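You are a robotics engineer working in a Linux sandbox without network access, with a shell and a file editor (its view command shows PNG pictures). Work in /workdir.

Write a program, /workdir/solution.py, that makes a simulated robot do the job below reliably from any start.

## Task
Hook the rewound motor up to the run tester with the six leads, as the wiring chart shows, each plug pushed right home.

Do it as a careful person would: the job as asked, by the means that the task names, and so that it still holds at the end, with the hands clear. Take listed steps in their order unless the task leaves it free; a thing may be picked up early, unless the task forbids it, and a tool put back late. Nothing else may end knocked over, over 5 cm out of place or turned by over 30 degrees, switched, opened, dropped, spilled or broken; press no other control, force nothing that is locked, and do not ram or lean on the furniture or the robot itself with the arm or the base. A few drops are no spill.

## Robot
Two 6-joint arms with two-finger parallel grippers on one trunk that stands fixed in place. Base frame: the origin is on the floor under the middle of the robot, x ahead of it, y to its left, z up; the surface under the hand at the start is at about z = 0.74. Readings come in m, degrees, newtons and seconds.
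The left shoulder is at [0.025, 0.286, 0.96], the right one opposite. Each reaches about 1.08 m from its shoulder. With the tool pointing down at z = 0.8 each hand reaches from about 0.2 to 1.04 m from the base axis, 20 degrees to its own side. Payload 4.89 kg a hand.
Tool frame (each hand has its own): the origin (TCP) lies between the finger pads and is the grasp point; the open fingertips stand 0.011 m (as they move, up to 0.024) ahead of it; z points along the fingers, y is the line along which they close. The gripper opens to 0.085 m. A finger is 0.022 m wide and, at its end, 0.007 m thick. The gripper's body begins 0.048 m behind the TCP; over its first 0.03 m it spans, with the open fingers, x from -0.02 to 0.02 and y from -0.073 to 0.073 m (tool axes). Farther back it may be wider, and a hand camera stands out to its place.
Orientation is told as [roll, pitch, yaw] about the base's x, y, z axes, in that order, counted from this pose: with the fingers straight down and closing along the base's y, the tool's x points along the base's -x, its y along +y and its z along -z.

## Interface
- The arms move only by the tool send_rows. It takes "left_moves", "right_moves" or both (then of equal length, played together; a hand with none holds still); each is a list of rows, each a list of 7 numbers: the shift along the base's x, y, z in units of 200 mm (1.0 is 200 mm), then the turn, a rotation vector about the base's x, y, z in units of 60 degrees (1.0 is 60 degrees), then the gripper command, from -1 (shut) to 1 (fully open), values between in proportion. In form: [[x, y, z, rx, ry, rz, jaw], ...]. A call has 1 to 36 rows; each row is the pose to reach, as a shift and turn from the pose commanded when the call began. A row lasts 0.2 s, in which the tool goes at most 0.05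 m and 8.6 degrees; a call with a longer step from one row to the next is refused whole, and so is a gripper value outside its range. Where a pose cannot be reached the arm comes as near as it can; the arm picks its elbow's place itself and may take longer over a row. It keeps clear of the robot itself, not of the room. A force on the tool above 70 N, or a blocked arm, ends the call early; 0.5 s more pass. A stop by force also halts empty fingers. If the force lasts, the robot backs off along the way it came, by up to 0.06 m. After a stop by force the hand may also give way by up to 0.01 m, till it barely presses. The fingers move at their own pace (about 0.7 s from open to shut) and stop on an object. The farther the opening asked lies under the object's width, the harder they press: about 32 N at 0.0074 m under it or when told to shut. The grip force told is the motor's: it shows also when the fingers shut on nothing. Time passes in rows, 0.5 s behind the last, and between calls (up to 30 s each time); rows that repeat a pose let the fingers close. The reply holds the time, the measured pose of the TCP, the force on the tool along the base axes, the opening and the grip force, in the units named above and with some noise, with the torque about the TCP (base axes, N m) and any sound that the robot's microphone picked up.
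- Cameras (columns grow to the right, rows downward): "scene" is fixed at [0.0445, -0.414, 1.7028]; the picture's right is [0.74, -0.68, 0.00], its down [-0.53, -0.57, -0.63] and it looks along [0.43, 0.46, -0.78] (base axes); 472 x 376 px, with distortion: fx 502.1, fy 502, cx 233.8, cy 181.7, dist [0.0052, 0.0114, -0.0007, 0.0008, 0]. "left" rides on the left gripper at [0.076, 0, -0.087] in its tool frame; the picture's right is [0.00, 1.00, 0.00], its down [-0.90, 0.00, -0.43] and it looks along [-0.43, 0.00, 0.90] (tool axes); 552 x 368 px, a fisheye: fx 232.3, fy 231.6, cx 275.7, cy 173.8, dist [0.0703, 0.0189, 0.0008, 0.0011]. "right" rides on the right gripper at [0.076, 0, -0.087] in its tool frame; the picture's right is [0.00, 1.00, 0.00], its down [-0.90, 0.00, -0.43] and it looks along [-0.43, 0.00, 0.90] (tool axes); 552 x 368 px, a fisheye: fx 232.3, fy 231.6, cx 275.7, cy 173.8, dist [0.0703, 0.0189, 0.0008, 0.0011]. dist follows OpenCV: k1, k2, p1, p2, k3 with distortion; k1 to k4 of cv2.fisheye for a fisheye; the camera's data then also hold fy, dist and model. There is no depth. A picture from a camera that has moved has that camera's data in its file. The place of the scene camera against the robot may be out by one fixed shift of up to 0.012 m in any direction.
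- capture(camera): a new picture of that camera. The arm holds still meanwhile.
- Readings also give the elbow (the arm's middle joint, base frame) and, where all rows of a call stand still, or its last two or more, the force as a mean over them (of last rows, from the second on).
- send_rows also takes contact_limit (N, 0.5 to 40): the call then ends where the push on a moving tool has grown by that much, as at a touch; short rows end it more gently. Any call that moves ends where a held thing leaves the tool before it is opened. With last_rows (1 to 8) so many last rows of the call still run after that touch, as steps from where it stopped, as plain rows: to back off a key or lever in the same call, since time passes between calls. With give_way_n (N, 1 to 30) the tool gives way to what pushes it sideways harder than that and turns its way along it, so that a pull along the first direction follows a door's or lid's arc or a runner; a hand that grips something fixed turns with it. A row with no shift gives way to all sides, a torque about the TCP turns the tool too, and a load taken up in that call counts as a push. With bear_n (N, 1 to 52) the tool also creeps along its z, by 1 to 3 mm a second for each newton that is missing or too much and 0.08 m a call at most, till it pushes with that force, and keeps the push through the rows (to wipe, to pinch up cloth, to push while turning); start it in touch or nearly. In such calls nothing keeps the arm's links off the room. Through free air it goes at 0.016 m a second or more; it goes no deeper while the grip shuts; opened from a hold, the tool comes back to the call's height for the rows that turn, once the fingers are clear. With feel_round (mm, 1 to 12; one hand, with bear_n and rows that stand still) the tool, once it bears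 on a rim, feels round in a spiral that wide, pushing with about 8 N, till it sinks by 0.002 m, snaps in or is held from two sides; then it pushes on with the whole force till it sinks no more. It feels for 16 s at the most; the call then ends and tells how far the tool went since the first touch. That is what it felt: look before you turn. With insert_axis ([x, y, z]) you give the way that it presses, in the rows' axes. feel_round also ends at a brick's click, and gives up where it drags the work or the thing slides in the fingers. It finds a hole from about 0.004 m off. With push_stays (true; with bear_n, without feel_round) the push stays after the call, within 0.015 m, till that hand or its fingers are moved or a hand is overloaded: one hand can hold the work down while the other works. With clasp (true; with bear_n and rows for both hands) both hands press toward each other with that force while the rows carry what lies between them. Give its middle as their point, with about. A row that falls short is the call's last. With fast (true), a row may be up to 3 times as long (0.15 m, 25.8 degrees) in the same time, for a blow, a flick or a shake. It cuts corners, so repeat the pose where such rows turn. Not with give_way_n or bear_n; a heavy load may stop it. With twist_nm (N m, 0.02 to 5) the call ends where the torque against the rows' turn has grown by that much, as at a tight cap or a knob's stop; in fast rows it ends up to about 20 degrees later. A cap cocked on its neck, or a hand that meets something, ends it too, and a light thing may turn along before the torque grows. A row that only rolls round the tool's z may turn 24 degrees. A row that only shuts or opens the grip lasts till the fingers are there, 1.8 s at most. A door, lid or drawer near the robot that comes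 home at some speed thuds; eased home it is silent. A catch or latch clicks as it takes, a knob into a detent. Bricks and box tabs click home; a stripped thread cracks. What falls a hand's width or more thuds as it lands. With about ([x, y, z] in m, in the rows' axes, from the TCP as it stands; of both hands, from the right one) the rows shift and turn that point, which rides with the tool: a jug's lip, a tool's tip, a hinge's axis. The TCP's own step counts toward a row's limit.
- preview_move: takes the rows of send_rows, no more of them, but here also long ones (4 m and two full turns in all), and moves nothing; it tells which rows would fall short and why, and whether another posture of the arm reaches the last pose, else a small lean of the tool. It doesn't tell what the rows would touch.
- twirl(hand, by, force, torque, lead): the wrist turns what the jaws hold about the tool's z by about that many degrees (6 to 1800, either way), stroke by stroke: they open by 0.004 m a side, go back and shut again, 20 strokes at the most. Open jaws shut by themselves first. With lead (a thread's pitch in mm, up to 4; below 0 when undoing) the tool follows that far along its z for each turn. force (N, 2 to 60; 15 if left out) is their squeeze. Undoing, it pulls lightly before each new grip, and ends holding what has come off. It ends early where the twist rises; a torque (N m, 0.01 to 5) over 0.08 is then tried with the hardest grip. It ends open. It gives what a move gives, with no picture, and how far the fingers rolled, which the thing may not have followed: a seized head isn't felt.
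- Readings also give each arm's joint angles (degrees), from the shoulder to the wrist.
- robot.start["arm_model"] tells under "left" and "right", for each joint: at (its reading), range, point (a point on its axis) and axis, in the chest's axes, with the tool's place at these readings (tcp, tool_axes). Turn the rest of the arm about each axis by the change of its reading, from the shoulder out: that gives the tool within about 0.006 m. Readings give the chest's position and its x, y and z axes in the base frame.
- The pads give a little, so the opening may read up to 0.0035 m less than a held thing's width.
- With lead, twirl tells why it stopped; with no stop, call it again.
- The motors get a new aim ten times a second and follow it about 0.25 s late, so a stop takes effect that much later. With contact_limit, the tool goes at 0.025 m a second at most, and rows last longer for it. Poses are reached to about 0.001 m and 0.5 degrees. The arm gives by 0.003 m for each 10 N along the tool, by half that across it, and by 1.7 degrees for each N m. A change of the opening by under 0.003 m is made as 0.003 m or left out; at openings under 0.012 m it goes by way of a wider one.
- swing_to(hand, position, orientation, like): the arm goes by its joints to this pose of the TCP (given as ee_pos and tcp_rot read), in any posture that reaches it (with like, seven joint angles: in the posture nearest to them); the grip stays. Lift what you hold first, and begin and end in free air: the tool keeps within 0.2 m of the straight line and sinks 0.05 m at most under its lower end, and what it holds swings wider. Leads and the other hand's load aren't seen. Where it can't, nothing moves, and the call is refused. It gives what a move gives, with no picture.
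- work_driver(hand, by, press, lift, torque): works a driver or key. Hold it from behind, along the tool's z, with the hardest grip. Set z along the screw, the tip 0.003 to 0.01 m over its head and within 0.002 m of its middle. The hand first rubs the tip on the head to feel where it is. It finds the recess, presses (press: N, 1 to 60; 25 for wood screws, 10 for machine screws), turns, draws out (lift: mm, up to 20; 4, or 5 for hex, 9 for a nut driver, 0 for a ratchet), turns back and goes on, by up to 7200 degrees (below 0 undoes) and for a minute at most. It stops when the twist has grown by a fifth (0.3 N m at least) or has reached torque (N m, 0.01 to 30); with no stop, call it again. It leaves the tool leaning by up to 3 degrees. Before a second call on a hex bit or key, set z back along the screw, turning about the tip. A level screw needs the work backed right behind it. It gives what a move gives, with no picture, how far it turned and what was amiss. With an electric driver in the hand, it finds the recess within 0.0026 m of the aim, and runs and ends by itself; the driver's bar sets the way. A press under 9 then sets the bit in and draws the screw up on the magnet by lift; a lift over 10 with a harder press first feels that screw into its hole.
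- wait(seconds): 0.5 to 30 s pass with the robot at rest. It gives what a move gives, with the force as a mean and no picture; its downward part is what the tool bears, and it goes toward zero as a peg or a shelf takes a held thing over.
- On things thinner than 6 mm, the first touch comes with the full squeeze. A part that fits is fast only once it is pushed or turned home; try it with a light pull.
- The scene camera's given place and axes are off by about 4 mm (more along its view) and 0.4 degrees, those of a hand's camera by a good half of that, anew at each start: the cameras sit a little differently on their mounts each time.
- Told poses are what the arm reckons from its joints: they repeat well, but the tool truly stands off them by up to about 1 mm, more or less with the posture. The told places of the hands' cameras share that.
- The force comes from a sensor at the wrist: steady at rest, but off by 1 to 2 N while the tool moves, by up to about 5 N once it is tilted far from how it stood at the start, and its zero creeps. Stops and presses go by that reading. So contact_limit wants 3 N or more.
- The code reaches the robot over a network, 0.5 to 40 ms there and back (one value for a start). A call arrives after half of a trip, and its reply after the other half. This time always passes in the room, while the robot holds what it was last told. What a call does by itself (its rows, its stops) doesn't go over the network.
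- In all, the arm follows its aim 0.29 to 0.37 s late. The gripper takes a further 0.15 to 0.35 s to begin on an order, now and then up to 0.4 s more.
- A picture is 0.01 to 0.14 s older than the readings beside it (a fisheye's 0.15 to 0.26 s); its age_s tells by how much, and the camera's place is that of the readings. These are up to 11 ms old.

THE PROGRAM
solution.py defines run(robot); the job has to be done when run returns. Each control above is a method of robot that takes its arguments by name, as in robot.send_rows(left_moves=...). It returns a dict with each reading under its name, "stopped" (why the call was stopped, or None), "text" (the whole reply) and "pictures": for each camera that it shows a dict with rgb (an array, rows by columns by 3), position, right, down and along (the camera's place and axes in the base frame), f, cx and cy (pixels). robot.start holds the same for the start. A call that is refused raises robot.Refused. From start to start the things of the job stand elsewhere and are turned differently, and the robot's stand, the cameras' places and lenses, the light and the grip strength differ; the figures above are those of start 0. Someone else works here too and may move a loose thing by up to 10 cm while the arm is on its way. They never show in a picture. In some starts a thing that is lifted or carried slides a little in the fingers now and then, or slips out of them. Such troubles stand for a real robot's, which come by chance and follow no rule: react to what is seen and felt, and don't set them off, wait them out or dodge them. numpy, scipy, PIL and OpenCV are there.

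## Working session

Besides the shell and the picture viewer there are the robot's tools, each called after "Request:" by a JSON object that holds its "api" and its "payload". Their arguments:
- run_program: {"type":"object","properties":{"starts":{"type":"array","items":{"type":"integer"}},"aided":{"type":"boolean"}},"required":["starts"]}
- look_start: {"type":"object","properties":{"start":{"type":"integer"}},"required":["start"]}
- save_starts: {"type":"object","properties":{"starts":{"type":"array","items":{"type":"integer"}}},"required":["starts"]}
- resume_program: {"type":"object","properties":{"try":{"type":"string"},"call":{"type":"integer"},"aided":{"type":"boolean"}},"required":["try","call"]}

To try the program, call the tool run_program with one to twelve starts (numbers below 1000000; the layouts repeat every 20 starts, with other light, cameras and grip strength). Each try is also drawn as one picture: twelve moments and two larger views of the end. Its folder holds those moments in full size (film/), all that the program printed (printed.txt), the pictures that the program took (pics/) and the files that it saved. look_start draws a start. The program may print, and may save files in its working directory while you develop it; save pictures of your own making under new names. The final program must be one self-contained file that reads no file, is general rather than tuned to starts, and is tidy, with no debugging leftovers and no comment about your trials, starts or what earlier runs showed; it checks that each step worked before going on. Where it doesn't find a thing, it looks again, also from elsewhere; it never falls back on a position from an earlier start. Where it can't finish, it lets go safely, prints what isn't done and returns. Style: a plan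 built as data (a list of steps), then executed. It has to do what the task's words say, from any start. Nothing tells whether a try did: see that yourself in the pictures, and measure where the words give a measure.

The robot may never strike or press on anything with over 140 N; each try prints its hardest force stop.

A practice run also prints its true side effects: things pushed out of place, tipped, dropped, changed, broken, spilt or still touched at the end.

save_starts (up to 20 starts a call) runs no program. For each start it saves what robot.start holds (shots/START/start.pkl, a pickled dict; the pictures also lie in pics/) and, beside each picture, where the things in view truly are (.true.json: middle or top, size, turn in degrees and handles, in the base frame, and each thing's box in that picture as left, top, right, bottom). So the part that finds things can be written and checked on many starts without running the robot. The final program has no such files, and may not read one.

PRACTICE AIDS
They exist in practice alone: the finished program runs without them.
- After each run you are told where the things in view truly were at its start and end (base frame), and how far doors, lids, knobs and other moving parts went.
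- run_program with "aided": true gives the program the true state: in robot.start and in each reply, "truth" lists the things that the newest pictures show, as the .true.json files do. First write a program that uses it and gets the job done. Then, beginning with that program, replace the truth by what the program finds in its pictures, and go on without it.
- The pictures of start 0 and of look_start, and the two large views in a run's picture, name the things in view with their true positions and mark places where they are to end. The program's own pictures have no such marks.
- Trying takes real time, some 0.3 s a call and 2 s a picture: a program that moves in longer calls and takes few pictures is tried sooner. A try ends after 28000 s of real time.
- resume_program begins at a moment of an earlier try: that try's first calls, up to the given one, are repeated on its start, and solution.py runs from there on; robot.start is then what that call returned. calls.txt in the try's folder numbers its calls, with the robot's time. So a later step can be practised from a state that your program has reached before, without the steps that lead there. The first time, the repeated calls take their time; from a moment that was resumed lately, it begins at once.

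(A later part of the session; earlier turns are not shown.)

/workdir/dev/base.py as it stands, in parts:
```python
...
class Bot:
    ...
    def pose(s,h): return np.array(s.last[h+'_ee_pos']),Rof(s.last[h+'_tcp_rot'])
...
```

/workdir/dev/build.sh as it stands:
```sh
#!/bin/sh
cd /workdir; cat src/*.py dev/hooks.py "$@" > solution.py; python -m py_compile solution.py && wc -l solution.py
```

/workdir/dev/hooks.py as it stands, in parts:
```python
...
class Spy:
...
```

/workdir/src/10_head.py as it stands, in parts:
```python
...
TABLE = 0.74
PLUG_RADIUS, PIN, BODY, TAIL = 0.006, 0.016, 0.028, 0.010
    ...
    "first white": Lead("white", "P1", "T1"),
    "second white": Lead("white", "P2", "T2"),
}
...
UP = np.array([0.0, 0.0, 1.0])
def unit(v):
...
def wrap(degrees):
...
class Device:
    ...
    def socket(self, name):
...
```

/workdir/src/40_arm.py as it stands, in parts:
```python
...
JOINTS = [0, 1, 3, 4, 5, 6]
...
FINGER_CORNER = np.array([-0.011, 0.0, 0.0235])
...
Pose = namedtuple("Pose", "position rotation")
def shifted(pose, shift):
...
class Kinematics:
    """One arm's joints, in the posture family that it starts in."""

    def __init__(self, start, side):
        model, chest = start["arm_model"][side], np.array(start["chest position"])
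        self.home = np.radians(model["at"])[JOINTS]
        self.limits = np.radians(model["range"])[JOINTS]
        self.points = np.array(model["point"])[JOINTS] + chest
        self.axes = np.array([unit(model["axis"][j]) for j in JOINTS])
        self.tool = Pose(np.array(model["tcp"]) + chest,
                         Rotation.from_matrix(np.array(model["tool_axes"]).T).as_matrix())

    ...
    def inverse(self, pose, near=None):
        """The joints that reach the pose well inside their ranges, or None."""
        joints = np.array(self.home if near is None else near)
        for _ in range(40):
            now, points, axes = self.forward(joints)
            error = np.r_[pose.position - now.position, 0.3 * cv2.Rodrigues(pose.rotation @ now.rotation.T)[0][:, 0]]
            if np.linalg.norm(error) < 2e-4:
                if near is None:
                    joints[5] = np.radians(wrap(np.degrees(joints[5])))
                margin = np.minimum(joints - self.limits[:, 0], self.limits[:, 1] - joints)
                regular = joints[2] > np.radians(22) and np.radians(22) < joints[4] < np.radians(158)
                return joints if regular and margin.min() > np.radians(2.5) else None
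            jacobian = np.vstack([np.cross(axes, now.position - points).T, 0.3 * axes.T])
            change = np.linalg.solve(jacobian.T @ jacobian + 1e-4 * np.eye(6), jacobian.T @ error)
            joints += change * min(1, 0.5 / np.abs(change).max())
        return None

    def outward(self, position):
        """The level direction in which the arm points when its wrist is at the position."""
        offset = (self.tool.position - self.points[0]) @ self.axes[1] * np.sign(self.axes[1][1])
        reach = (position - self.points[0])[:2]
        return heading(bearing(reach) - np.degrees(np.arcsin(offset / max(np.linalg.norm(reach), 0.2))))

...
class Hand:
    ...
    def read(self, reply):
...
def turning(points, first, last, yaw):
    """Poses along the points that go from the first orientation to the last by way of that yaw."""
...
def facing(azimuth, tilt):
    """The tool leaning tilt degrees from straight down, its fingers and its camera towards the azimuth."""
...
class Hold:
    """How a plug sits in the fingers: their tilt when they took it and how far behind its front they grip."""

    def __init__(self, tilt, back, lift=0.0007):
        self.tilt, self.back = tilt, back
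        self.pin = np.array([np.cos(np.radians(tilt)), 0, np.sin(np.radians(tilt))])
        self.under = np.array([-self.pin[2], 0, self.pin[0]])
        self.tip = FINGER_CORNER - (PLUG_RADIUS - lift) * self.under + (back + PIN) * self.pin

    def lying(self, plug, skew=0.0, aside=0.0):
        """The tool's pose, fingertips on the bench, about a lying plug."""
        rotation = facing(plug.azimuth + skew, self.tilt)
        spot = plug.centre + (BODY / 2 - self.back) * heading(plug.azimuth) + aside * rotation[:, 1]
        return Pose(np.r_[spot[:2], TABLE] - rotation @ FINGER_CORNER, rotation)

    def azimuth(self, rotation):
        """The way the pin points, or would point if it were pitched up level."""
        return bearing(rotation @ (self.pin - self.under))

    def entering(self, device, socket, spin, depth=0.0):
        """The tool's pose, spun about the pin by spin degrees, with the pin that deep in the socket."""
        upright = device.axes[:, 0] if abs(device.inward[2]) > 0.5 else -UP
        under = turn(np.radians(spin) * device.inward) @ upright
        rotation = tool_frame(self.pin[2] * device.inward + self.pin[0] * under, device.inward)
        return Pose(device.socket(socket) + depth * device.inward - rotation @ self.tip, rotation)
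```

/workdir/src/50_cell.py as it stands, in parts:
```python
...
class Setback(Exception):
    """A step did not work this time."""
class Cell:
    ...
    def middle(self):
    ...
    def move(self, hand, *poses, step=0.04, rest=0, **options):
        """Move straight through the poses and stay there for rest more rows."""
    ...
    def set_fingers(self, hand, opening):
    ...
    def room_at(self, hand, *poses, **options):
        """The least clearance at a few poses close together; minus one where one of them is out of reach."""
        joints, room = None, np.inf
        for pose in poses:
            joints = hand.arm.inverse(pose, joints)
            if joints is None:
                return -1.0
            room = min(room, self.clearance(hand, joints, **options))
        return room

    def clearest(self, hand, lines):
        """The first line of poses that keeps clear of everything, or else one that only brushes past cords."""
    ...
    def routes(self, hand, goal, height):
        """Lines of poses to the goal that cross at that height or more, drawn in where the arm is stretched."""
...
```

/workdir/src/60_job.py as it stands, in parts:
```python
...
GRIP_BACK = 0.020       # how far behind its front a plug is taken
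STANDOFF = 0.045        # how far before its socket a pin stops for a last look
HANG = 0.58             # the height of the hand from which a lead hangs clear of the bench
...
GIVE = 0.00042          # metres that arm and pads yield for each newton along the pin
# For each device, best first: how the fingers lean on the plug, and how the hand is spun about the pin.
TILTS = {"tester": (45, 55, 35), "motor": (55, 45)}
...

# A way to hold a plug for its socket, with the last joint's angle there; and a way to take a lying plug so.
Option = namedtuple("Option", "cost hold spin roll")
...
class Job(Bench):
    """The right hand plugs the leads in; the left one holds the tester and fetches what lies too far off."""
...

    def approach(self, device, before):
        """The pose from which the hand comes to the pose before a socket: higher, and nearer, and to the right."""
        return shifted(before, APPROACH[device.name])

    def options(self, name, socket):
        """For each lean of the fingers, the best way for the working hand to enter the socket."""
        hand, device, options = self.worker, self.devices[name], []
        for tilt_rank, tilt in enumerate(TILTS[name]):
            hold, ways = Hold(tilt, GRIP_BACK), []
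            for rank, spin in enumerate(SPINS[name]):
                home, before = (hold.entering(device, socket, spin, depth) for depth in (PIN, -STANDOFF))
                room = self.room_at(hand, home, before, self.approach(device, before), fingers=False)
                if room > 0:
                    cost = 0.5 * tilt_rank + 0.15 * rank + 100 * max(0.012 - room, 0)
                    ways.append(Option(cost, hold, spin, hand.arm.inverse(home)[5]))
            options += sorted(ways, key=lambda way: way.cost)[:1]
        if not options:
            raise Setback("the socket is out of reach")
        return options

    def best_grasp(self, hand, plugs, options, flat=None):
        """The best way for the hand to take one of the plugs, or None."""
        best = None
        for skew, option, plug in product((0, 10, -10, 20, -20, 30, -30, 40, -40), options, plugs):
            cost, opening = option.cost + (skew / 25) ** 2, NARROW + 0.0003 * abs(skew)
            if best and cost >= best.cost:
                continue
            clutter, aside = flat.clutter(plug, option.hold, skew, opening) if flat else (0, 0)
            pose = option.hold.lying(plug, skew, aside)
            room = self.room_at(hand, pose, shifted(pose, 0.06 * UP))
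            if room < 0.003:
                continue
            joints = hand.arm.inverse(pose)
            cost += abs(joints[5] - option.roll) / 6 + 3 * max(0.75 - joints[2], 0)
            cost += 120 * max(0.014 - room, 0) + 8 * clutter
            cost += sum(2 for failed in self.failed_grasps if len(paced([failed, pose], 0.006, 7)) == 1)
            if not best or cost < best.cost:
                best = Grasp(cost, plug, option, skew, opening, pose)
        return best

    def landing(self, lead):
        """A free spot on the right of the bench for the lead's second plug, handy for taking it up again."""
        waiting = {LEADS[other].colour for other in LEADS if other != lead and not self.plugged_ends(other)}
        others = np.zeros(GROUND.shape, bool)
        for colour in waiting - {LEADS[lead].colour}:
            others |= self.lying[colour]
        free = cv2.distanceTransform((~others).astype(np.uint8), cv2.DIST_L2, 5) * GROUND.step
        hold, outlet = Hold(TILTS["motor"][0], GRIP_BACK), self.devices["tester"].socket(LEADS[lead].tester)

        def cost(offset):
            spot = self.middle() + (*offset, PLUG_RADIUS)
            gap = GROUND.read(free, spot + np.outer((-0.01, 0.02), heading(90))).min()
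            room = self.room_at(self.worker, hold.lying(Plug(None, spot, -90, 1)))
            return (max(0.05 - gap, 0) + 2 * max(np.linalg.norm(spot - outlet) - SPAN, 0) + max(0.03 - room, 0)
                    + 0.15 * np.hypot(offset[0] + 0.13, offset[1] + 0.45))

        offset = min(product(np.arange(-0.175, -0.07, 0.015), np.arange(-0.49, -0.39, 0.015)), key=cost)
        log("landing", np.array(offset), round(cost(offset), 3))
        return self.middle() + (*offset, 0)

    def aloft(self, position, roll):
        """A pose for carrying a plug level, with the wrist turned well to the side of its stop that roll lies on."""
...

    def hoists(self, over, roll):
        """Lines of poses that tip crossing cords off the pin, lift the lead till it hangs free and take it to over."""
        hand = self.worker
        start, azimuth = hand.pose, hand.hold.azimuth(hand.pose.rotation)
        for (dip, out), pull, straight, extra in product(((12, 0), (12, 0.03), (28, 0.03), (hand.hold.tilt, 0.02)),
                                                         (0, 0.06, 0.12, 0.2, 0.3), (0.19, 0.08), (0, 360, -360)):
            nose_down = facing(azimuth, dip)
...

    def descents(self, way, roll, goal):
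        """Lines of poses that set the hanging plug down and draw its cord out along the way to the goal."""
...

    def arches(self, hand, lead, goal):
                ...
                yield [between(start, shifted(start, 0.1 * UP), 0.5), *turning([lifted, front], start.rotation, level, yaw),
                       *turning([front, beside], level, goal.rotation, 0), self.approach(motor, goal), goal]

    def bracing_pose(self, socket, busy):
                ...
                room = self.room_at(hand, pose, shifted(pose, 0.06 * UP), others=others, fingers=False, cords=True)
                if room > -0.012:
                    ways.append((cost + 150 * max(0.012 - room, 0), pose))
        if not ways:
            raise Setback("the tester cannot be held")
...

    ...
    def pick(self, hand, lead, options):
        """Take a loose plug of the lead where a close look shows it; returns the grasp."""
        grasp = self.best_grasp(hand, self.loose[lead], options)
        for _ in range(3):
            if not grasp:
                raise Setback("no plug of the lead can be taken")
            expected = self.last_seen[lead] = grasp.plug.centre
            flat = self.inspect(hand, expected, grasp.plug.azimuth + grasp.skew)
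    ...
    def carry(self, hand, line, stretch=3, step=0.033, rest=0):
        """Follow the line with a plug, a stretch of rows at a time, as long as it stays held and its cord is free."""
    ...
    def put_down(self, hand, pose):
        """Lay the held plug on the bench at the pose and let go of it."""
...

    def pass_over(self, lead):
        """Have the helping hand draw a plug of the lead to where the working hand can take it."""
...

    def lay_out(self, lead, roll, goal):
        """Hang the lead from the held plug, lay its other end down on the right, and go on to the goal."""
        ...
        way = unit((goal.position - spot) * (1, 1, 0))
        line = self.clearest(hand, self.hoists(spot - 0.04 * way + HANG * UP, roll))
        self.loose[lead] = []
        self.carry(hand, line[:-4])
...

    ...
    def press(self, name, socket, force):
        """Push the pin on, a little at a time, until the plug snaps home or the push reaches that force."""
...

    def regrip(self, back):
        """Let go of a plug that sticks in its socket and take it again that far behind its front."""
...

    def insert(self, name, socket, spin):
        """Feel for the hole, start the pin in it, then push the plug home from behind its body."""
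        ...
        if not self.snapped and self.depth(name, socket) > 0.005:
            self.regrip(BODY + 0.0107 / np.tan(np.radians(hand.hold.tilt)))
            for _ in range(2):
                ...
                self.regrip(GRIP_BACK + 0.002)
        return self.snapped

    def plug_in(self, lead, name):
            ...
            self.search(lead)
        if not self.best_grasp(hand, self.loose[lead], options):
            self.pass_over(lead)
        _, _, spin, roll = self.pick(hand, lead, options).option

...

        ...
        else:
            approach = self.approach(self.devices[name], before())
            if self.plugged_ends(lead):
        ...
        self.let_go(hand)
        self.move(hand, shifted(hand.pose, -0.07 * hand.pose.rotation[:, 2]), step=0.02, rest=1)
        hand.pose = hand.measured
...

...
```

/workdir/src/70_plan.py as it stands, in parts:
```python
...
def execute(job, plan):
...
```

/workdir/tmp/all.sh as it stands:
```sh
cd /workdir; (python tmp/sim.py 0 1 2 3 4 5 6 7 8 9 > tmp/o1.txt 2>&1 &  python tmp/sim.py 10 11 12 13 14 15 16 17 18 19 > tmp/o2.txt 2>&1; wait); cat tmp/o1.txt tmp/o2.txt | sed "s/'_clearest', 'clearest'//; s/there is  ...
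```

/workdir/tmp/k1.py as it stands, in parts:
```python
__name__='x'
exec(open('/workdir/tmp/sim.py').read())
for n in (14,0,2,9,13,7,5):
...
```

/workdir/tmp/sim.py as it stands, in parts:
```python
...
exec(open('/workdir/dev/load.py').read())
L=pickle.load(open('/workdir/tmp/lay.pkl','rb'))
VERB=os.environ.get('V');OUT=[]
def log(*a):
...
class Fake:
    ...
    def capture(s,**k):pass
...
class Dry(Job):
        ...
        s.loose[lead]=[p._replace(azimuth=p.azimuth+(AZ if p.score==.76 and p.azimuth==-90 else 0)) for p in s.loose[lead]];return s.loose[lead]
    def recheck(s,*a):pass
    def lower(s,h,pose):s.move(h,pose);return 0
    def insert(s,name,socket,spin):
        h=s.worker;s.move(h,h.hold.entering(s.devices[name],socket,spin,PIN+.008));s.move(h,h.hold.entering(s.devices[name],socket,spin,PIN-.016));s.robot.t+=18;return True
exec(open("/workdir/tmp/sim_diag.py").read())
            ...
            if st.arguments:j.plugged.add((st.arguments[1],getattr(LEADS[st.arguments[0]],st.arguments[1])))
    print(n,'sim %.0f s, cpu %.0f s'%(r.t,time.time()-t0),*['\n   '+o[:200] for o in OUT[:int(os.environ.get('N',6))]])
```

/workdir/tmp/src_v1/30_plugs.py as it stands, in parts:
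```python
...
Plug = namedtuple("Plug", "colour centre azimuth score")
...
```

```bash
cd /workdir; python - <<'E'
p='/workdir/src/40_arm.py';s=open(p).read()
s=s.replace('''        self.limits = np.radians(model["range"])[JOINTS]
''','''        self.limits = np.radians(model["range"])[JOINTS]
        self.limits[2, 0], self.limits[4] = np.radians(18), np.radians((18, 162))
''').replace('''"""One arm's joints, in the posture family that it starts in."""''','''"""One arm's joints, kept in the posture family that it starts in and away from its singular poses."""''')
s=s.replace('''                margin = np.minimum(joints - self.limits[:, 0], self.limits[:, 1] - joints)
                regular = joints[2] > np.radians(22) and np.radians(22) < joints[4] < np.radians(158)
                return joints if regular and margin.min() > np.radians(2.5) else None
''','''                return joints if self.slack(joints) > (3 if near is None else 0.5) else None
''').replace('''"""The joints that reach the pose well inside their ranges, or None."""''','''"""The joints that reach the pose inside their ranges, or None."""''')
s=s.replace('''    def outward(''','''    def slack(self, joints):
        """How many degrees the tightest joint has left."""
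        return np.degrees(np.minimum(joints - self.limits[:, 0], self.limits[:, 1] - joints).min())

    def outward(''')
s=s.replace('''    def lying(self, plug''','''    def from_behind(self):
        """The hold on the plug's tail, with the fingers' front corners just behind its body."""
        ahead, _, above = -2 * FINGER_CORNER[0] * self.pin
        return Hold(self.tilt, BODY + 0.002 + ahead, PLUG_RADIUS - 0.001 - above)

    def lying(self, plug''')
s=s.replace('''    """How a plug sits in the fingers: their tilt when they took it and how far behind its front they grip."""
''','''    """How a plug sits in the fingers: their tilt, and their lowest corner's place behind its front and over its foot."""
''').replace("self.tilt, self.back = tilt, back","self.tilt, self.back, self.lift = tilt, back, lift")
open(p,'w').write(s)

p='/workdir/src/60_job.py';s=open(p).read()
s=s.replace("STANDOFF = 0.045 ","STANDOFF = 0.035 ")
a=s.index('# For each device, best first');b=s.index('# A way to hold a plug')
s=s[:a]+'''# For each device: how the fingers may lean on the plug and the hand be spun about the pin, best first; from where
# the hand comes to the socket; and which way it leaves.
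Entry = namedtuple("Entry", "tilts spins approach retreat")
ENTRIES = {
    "tester": Entry((45, 55, 35, 28), (10, 20, 0, 30, -10, 40, -20, 50, -30, 60), (-0.02, -0.02, 0.07), (-0.02, 0, 0.07)),
    "motor": Entry((55, 45), (15, 0, 30, -15, -30, -45, -60, -75, -90), (-0.01, -0.06, 0.04), (-0.04, 0, 0.06)),
}

'''+s[b:]
a=s.index('    def approach(');b=s.index('    def best_grasp(')
s=s[:a]+'''    def options(self, name, socket):
        """For each lean of the fingers, the best way for the working hand to enter the socket."""
        hand, device, entry, options = self.worker, self.devices[name], ENTRIES[name], []
        for tilt_rank, tilt in enumerate(entry.tilts):
            hold, ways = Hold(tilt, GRIP_BACK), []
            for rank, spin in enumerate(entry.spins):
                before = hold.entering(device, socket, spin, -STANDOFF)
                poses = [hold.entering(device, socket, spin, PIN), hold.from_behind().entering(device, socket, spin, PIN),
                         before, shifted(before, entry.approach)]
                room = self.room_at(hand, *poses, shifted(poses[1], entry.retreat), fingers=False)
                joints = [hand.arm.inverse(pose) for pose in poses if room > 0]
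                if joints and all(angles is not None for angles in joints):
                    cost = 0.4 * tilt_rank + 0.15 * rank + 100 * max(0.012 - room, 0)
                    ways.append(Option(cost + max(9 - min(map(hand.arm.slack, joints)), 0) / 3, hold, spin, joints[0][5]))
            options += sorted(ways, key=lambda way: way.cost)[:1]
        if not options:
            raise Setback("the socket is out of reach")
        return options

'''+s[b:]
s=s.replace('''cost += abs(joints[5] - option.roll) / 6 + 3 * max(0.75 - joints[2], 0)''','''cost += abs(joints[5] - option.roll) / 6 + max(20 - hand.arm.slack(joints), 0) / 10''')
s=s.replace('Hold(TILTS["motor"][0], GRIP_BACK)','Hold(ENTRIES["motor"].tilts[0], GRIP_BACK)')
a=s.index('    def hoists(');b=s.index('    def descents(')
s=s[:a]+'''    def dips(self, hand):
        """Lines of poses that lift a plug off the bench and tip its pin down, so that crossing cords slide off."""
        start, azimuth = hand.pose, hand.hold.azimuth(hand.pose.rotation)
        for dip, out in product((33, 17, 0), (0, 0.025)):
            yield [shifted(start, 0.02 * UP), Pose(start.position + (-out, 0, 0.06), facing(azimuth, hand.hold.tilt - dip))]

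    def hoists(self, over, roll):
        """Lines of poses that lift the lead till it hangs free and then take it to over."""
        hand, start = self.worker, self.worker.pose
        for pull, straight, extra in product((0, 0.06, 0.12, 0.2, 0.3), (0.19, 0.08), (0, 360, -360)):
            inwards = pull * unit((over - start.position) * (1, 1, 0))
            top = self.aloft(np.r_[start.position[:2], over[2]] + inwards, roll)
            yaw = wrap(hand.hold.azimuth(top.rotation) - hand.hold.azimuth(start.rotation)) + extra
            if abs(yaw) < 340:
                yield [*turning([start.position + straight * UP + inwards / 3, top.position],
                                start.rotation, top.rotation, yaw),
                       *(self.aloft(top.position + (over - top.position) * share, roll) for share in (0.25, 0.5, 0.75, 1))]

'''+s[b:]
s=s.replace("self.approach(motor, goal), goal]",'shifted(goal, ENTRIES["motor"].approach), goal]')
s=s.replace("approach = self.approach(self.devices[name], before())","approach = shifted(before(), ENTRIES[name].approach)")
a=s.index('    def pass_over(');b=s.index('    def lay_out(')
s=s[:a]+'''    def bring_out(self, lead):
        """With either hand, move a plug of the lead to the open bench, where the working hand can take it well."""
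        place, offers = Plug(None, self.middle() + (-0.2, 0.04, 0), -90, 1), []
        for hand in self.hands.values():
            holds = [Hold(tilt, GRIP_BACK) for tilt in (35, 20, 5, 50)]
            arrivals = [(hold, hand.arm.inverse(hold.lying(place))) for hold in holds]
            options = [Option(0.2 * rank, hold, 0, joints[5])
                       for rank, (hold, joints) in enumerate(arrivals) if joints is not None]
            grasp = self.best_grasp(hand, self.loose[lead], options)
            offers += [(grasp.cost, hand, options)] if grasp else []
        if not offers:
            self.loose[lead] = []
            raise Setback("no plug of the lead can be taken")
        _, hand, options = min(offers, key=lambda offer: offer[0])
        goal = self.pick(hand, lead, options).option.hold.lying(place)
        self.loose[lead] = []
        self.carry(hand, self.clearest(hand, self.dips(hand)))
        self.carry(hand, self.clearest(hand, self.routes(hand, shifted(goal, 0.05 * UP), TABLE + 0.12)))
        self.put_down(hand, goal)

'''+s[b:]
s=s.replace('''        line = self.clearest(hand, self.hoists(spot - 0.04 * way + HANG * UP, roll))
''','''        self.carry(hand, self.clearest(hand, self.dips(hand)))
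        line = self.clearest(hand, self.hoists(spot - 0.04 * way + HANG * UP, roll))
''')
s=s.replace('''        if not self.best_grasp(hand, self.loose[lead], options):
            self.pass_over(lead)
''','''        grasp = self.best_grasp(hand, self.loose[lead], options)
        log("first cost", grasp and round(grasp.cost, 2), min(round(o.cost, 2) for o in options))
        if not grasp or grasp.cost > grasp.option.cost + AWKWARD:
            self.bring_out(lead)
''')
s=s.replace('''GIVE = ''','''AWKWARD = 2.5           # the cost of a grasp from which the plug is first moved to a better place
GIVE = ''')
a=s.index('    def regrip(');b=s.index('    def insert(')
s=s[:a]+'''    def regrip(self, hold):
        """Let go of a plug that sticks in its socket and take it again with that hold."""
        hand = self.worker
        self.set_fingers(hand, 0.018)
        self.move(hand, shifted(hand.pose, hand.pose.rotation @ (hand.hold.tip - hold.tip)), step=0.01, rest=1)
        hand.hold = hold
        self.set_fingers(hand, 0)

'''+s[b:]
a=s.index('            self.regrip(BODY + 0.0107');b=s.index('        return self.snapped')
s=s[:a]+'''            body, tail = hand.hold, hand.hold.from_behind()
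            for _ in range(3):
                self.regrip(tail)
                if 0.0042 < hand.opening < 0.0085:
                    break
                tail = Hold(tail.tilt, tail.back + (0.004 if hand.opening > 0.0085 else -0.004), tail.lift)
            self.press(name, socket, 48)
            if not self.snapped:
                self.regrip(body)
'''+s[b:]
s=s.replace("self.move(hand, shifted(hand.pose, -0.07 * hand.pose.rotation[:, 2]), step=0.02, rest=1)","self.move(hand, shifted(hand.pose, ENTRIES[name].retreat), step=0.02, rest=1)")
open(p,'w').write(s)
p='/workdir/tmp/sim.py';s=open(p).read()
s=s.replace("s.move(h,h.hold.entering(s.devices[name],socket,spin,PIN-.016));","s.regrip(h.hold.from_behind());s.move(h,shifted(h.pose,-.008*s.devices[name].inward));")
s=s.replace("    def recheck","    def bring_out(s,lead):OUT.append('bring '+lead);Job.bring_out(s,lead)\n    def recheck")
s=s.replace("*['\\n   '+o[:200] for o in OUT[:int(os.environ.get('N',6))]]","[o[6:] for o in OUT if o.startswith('bring')],*['\\n   '+o[:200] for o in [o for o in OUT if not o.startswith('bring')][:int(os.environ.get('N',6))]]")
open(p,'w').write(s)
import pickle,numpy as np,json
L=pickle.load(open('tmp/lay.pkl','rb'))
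for s in (16,17,18,19):
    t=[x for x in json.load(open(f'shots/{s}/pics/000_scene.true.json'))['things'] if x['name']=='white lead'][-1]
    c=np.array(t['corners']);c=c[np.argsort(c[:,0])];u=(c[:2].mean(0)-c[2:].mean(0))*[1,1,0];u/=np.linalg.norm(u)
    L[s][1]['second white']=[('white',np.r_[(e+.024*u)[:2],.746],np.degrees(np.arctan2(u[1],u[0])),.9) for e in c[:2]]
    print(s,{k:[(p[1][:2].round(2).tolist(),round(p[2])) for p in v][:1] for k,v in L[s][1].items()})
pickle.dump(L,open('tmp/lay.pkl','wb'))
E
N=2 sh tmp/all.sh
```

```text
16 {'red': [([0.42, -0.04], 89)], 'yellow': [([0.33, 0.04], -84)], 'blue': [([0.49, -0.48], 142)], 'green': [([0.43, 0.11], -102)], 'first white': [([0.32, -0.06], 90)], 'second white': [([0.37, 0.39], -165)]}
17 {'red': [([0.48, -0.15], 80)], 'yellow': [([0.36, 0.03], -102)], 'blue': [([0.52, -0.47], -148)], 'green': [([0.46, -0.02], -90)], 'first white': [([0.37, -0.1], -173)], 'second white': [([0.42, 0.43], -165)]}
18 {'red': [([0.48, -0.26], 74)], 'yellow': [([0.43, 0.11], -90)], 'blue': [([0.59, -0.4], -165)], 'green': [([0.52, 0.14], -103)], 'first white': [([0.4, -0.02], 101)], 'second white': [([0.45, 0.43], 147)]}
19 {'red': [([0.57, -0.19], 86)], 'yellow': [([0.42, 0.01], -72)], 'blue': [([0.57, -0.38], -171)], 'green': [([0.51, -0.02], -101)], 'first white': [([0.45, -0.2], 60)], 'second white': [([0.46, 0.34], -153)]}
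0 sim 689 s, cpu 8 s []
1 sim 688 s, cpu 9 s ['second white'] 
      from [-45. -36.  88.  53.  90. -45.] 0 lines:  
   SETBACK ('green', 'tester') NCW for the left hand in ['plug_in', 'brace', 'travel', ]
2 sim 739 s, cpu 8 s ['second white']
3 sim 721 s, cpu 9 s ['second white']
4 sim 716 s, cpu 10 s ['second white']
5 sim 694 s, cpu 7 s ['second white'] 
      from [-45. -36.  89.  53.  90. -45.] 0 lines:  
   SETBACK ('second white', 'tester') NCW for the left hand in ['plug_in', 'brace', 'travel', ]
6 sim 693 s, cpu 8 s ['second white'] 
      from [-45. -36.  89.  53.  90. -45.] 0 lines:  
   SETBACK ('blue', 'tester') NCW for the left hand in ['plug_in', 'brace', 'travel', ]
7 sim 720 s, cpu 8 s ['second white']
8 sim 723 s, cpu 8 s ['second white']
9 sim 702 s, cpu 10 s ['green']
10 sim 725 s, cpu 9 s ['second white']
11 sim 724 s, cpu 9 s ['second white']
12 sim 719 s, cpu 8 s ['second white']
13 sim 718 s, cpu 9 s ['second white']
14 sim 690 s, cpu 6 s []
15 sim 693 s, cpu 8 s ['second white'] 
      from [-45. -36.  89.  53.  90. -45.] 0 lines:  
   SETBACK ('first white', 'tester') NCW for the left hand in ['plug_in', 'brace', 'travel', ]
16 sim 699 s, cpu 8 s []
17 sim 710 s, cpu 8 s ['second white']
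18 sim 638 s, cpu 9 s [] 
      from [ 52.  72.  25. 102.  73. 106.] 20 lines: IK 9/17 [-0.19  0.34  0.48] (([ 54,  44,  30, 105,  89, 179]), 0.0) 
   SETBACK ('second white', 'tester') NCW for the right hand in ['plug_in', 'lay_out', ]
19 sim 686 s, cpu 8 s ['second white'] 
      from [-45. -36.  89.  53.  90. -45.] 0 lines:  
   SETBACK ('green', 'tester') NCW for the left hand in ['plug_in', 'brace', 'travel', ]
```

```bash
cd /workdir; python - <<'E'
p='/workdir/src/50_cell.py';s=open(p).read()
s=s.replace('''            if joints is None:
                return -1.0
            room = min''','''            if joints is None or hand.arm.slack(joints) < 3.5:
                return -1.0
            room = min''')
open(p,'w').write(s)
p='/workdir/src/60_job.py';s=open(p).read()
s=s.replace("max(20 - hand.arm.slack(joints), 0) / 10","max(22 - hand.arm.slack(joints), 0) / 6")
s=s.replace('''                joints = [hand.arm.inverse(pose) for pose in poses if room > 0]
                if joints and all(angles is not None for angles in joints):
''','''                if room > 0:
                    joints = [hand.arm.inverse(pose) for pose in poses]
''')
s=s.replace('''                if room > -0.012:
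                    ways.append''','''                if room > -0.012:
                    cost += max(20 - hand.arm.slack(hand.arm.inverse(pose)), 0) / 15
                    ways.append''')
open(p,'w').write(s)
E
N=2 sh tmp/all.sh | grep -B1 '^  '; AZ=25 N=2 sh tmp/all.sh | grep -B1 '^  '; AZ=-25 N=2 sh tmp/all.sh | grep -B1 '^  '
cat > dev/e10.py <<'E'
def run(robot):
    j=Job(Spy(robot));execute(j,PLAN[:NSTEPS]+PLAN[-1:]);j.robot.capture(camera='scene');print(len(j.plugged),'plugged')
E
echo "NSTEPS=5" > tmp/n.py; sh dev/build.sh dev/e10.py tmp/n.py
```

```text
18 sim 637 s, cpu 9 s [] 
      from [ 52.  72.  25. 102.  73. 106.] 20 lines: IK 9/17 [-0.19  0.34  0.48] (([ 54,  44,  30, 105,  89, 179]), 0.0) 
   SETBACK ('second white', 'tester') NCW for the right hand in ['plug_in', 'lay_out', ]
9 sim 510 s, cpu 15 s ['green', 'first white', 'second white'] 
      from [ 65.  41.  85.  93. 123. -40.] 20 lines: gap(all,i,noarm,nocord) [-0.0, 7.0, -0.0, -0.0] of 17 
   SETBACK ('green', 'tester') NCW for the right hand in ['plug_in', 'lay_out', ]
--
18 sim 649 s, cpu 8 s [] 
      from [ 52.  72.  25. 102.  73. 106.] 20 lines: IK 9/17 [-0.19  0.34  0.48] (([ 54,  44,  30, 105,  89, 179]), 0.0) 
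   SETBACK ('second white', 'tester') NCW for the right hand in ['plug_in', 'lay_out', ]
18 sim 638 s, cpu 10 s [] 
      from [ 52.  72.  25. 102.  73. 106.] 20 lines: IK 9/17 [-0.19  0.34  0.48] (([ 54,  44,  30, 105,  89, 179]), 0.0) 
   SETBACK ('second white', 'tester') NCW for the right hand in ['plug_in', 'lay_out', ]
1444 solution.py
```

Request:
{"api": "run_program", "payload": {"starts": [7,14,4,1]}}

```text
start 7: the program ran to its end; ended at 298 s after 203 calls; force stops 0; side effects: none; picture: runs/014_start7/film.png
truly, at the start (base frame, m): red lead middle [0.421, -0.33, 0.742]; red plug middle [0.437, -0.189, 0.746], turned -178.0 degrees; red plug middle [0.477, -0.187, 0.746], turned 4.0 degrees; yellow lead middle [0.343, 0.251, 0.742]; yellow plug middle [0.346, 0.103, 0.746], turned -7.0 degrees; yellow plug middle [0.305, 0.102, 0.746], turned -92.0 degrees; blue lead middle [0.596, -0.341, 0.742]; blue plug middle [0.452, -0.388, 0.746], turned -80.0 degrees; blue plug middle [0.445, -0.348, 0.746], turned 101.0 degrees; green lead middle [0.392, 0.171, 0.742]; green plug middle [0.407, 0.017, 0.746], turned 1.0 degrees; green plug middle [0.368, 0.027, 0.746], turned 1.0 degrees; white lead middle [0.365, -0.242, 0.742]; white plug middle [0.329, -0.1, 0.746], turned -162.0 degrees; white plug middle [0.367, -0.088, 0.746], turned 19.0 degrees; white lead middle [0.633, 0.397, 0.742]
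truly, at the end (base frame, m): red lead middle [0.494, 0.062, 0.841]; red plug middle [0.544, -0.055, 0.792], turned 85.0 degrees; red plug middle [0.559, 0.178, 0.902], turned -39.0 degrees; yellow lead middle [0.54, 0.016, 0.859]; yellow plug middle [0.547, 0.138, 0.902], turned -18.0 degrees; yellow plug middle [0.542, -0.091, 0.792], turned 85.0 degrees; blue lead middle [0.604, -0.328, 0.742]; blue plug middle [0.452, -0.388, 0.746], turned -80.0 degrees; blue plug middle [0.478, -0.218, 0.746], turned 51.0 degrees; green lead middle [0.393, 0.171, 0.742]; green plug middle [0.407, 0.017, 0.746], turned 1.0 degrees; green plug middle [0.369, 0.027, 0.746], turned -2.0 degrees; white lead middle [0.364, -0.242, 0.742]; white plug middle [0.329, -0.101, 0.746], turned -160.0 degrees; white plug middle [0.367, -0.088, 0.746], turned 14.0 degrees; white lead middle [0.633, 0.397, 0.742]
4 plugged

start 14: the program ran to its end; ended at 300 s after 195 calls; force stops 0; side effects: none; picture: runs/014_start14/film.png
truly, at the start (base frame, m): red lead middle [0.465, -0.207, 0.742]; red plug middle [0.414, -0.064, 0.746], turned -168.0 degrees; red plug middle [0.453, -0.056, 0.746], turned 13.0 degrees; yellow lead middle [0.338, 0.226, 0.742]; yellow plug middle [0.364, 0.077, 0.746], turned 2.0 degrees; yellow plug middle [0.324, 0.076, 0.746], turned -177.0 degrees; blue lead middle [0.638, -0.387, 0.742]; blue plug middle [0.506, -0.459, 0.746], turned -69.0 degrees; blue plug middle [0.492, -0.422, 0.746], turned 112.0 degrees; green lead middle [0.444, 0.17, 0.742]; green plug middle [0.453, 0.019, 0.746], turned -4.0 degrees; green plug middle [0.413, 0.022, 0.746], turned 177.0 degrees; white lead middle [0.303, -0.179, 0.742]; white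 plug middle [0.325, -0.029, 0.746], turned 164.0 degrees; white plug middle [0.364, -0.04, 0.746], turned -15.0 degrees; white lead middle [0.525, 0.349, 0.742]
truly, at the end (base frame, m): red lead middle [0.465, 0.094, 0.819]; red plug middle [0.477, -0.047, 0.792], turned 96.0 degrees; red plug middle [0.537, 0.174, 0.902], turned 9.0 degrees; yellow lead middle [0.487, 0.029, 0.838]; yellow plug middle [0.482, -0.083, 0.792], turned 97.0 degrees; yellow plug middle [0.544, 0.133, 0.902], turned 11.0 degrees; blue lead middle [0.638, -0.387, 0.742]; blue plug middle [0.506, -0.459, 0.746], turned -69.0 degrees; blue plug middle [0.492, -0.422, 0.746], turned 112.0 degrees; green lead middle [0.444, 0.17, 0.742]; green plug middle [0.453, 0.019, 0.746], turned -4.0 degrees; green plug middle [0.413, 0.022, 0.746], turned 177.0 degrees; white lead middle [0.303, -0.178, 0.742]; white plug middle [0.325, -0.029, 0.746], turned -16.0 degrees; white plug middle [0.364, -0.04, 0.746], turned -16.0 degrees; white lead middle [0.525, 0.349, 0.742]
4 plugged

start 4: the program ran to its end; ended at 672 s after 379 calls; force stops 0; side effects: none; picture: runs/014_start4/film.png
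truly, at the start (base frame, m): red lead middle [0.509, -0.188, 0.742]; red plug middle [0.496, -0.038, 0.746], turned 177.0 degrees; red plug middle [0.536, -0.04, 0.746], turned -2.0 degrees; yellow lead middle [0.54, 0.387, 0.742]; yellow plug middle [0.558, 0.237, 0.746], turned -1.0 degrees; yellow plug middle [0.518, 0.237, 0.746], turned -180.0 degrees; blue lead middle [0.713, -0.33, 0.742]; blue plug middle [0.568, -0.286, 0.746], turned -115.0 degrees; blue plug middle [0.585, -0.249, 0.746], turned 66.0 degrees; green lead middle [0.492, 0.217, 0.742]; green plug middle [0.545, 0.075, 0.746], turned 13.0 degrees; green plug middle [0.506, 0.067, 0.746], turned -166.0 degrees; white lead middle [0.458, -0.012, 0.742]; white plug middle [0.41, 0.125, 0.746], turned -156.0 degrees; white plug middle [0.447, 0.141, 0.746], turned 25.0 degrees; white lead middle [0.727, 0.544, 0.742]
truly, at the end (base frame, m): red lead middle [0.607, 0.12, 0.863]; red plug middle [0.664, 0.253, 0.902], turned -166.0 degrees; red plug middle [0.603, 0.053, 0.792], turned -93.0 degrees; yellow lead middle [0.557, 0.135, 0.752]; yellow plug middle [0.599, 0.018, 0.792], turned 84.0 degrees; yellow plug middle [0.551, 0.119, 0.749], turned 1.0 degrees; blue lead middle [0.713, -0.33, 0.742]; blue plug middle [0.568, -0.286, 0.746], turned -115.0 degrees; blue plug middle [0.585, -0.249, 0.746], turned 66.0 degrees; green lead middle [0.492, 0.217, 0.742]; green plug middle [0.544, 0.075, 0.746], turned 13.0 degrees; green plug middle [0.506, 0.067, 0.746], turned -167.0 degrees; white lead middle [0.463, -0.011, 0.742]; white plug middle [0.41, 0.125, 0.746], turned -156.0 degrees; white plug middle [0.448, 0.139, 0.746], turned -149.0 degrees; white lead middle [0.727, 0.544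, 0.742]
Not done: plug_in yellow to motor: no plug of the lead can be taken
3 plugged

start 1: the program ran to its end; ended at 374 s after 208 calls; force stops 0; side effects: none; picture: runs/014_start1/film.png
truly, at the start (base frame, m): red lead middle [0.537, -0.189, 0.742]; red plug middle [0.558, -0.043, 0.746], turned 174.0 degrees; red plug middle [0.597, -0.047, 0.746], turned -14.0 degrees; yellow lead middle [0.479, 0.18, 0.742]; yellow plug middle [0.515, 0.033, 0.746], turned 6.0 degrees; yellow plug middle [0.476, 0.029, 0.746], turned -173.0 degrees; blue lead middle [0.788, -0.326, 0.742]; blue plug middle [0.674, -0.426, 0.746], turned -57.0 degrees; blue plug middle [0.652, -0.393, 0.746], turned 124.0 degrees; green lead middle [0.598, 0.223, 0.742]; green plug middle [0.591, 0.073, 0.746], turned -11.0 degrees; green plug middle [0.551, 0.08, 0.746], turned 170.0 degrees; white lead middle [0.536, -0.231, 0.744]; white plug middle [0.46, -0.098, 0.746], turned -156.0 degrees; white plug middle [0.49, -0.092, 0.746], turned -156.0 degrees; white lead middle [0.765, 0.404, 0.742]
truly, at the end (base frame, m): red lead middle [0.619, 0.086, 0.816]; red plug middle [0.65, -0.054, 0.792], turned 91.0 degrees; red plug middle [0.683, 0.153, 0.902], turned -17.0 degrees; yellow lead middle [0.619, 0.049, 0.827]; yellow plug middle [0.651, -0.09, 0.792], turned 92.0 degrees; yellow plug middle [0.692, 0.112, 0.902], turned 14.0 degrees; blue lead middle [0.788, -0.326, 0.742]; blue plug middle [0.674, -0.426, 0.746], turned -57.0 degrees; blue plug middle [0.652, -0.393, 0.746], turned 124.0 degrees; green lead middle [0.598, 0.223, 0.742]; green plug middle [0.591, 0.073, 0.746], turned -11.0 degrees; green plug middle [0.551, 0.08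, 0.746], turned 170.0 degrees; white lead middle [0.511, -0.239, 0.742]; white plug middle [0.46, -0.098, 0.746], turned -161.0 degrees; white plug middle [0.486, -0.09, 0.746], turned 9.0 degrees; white lead middle [0.765, 0.404, 0.742]
4 plugged
```

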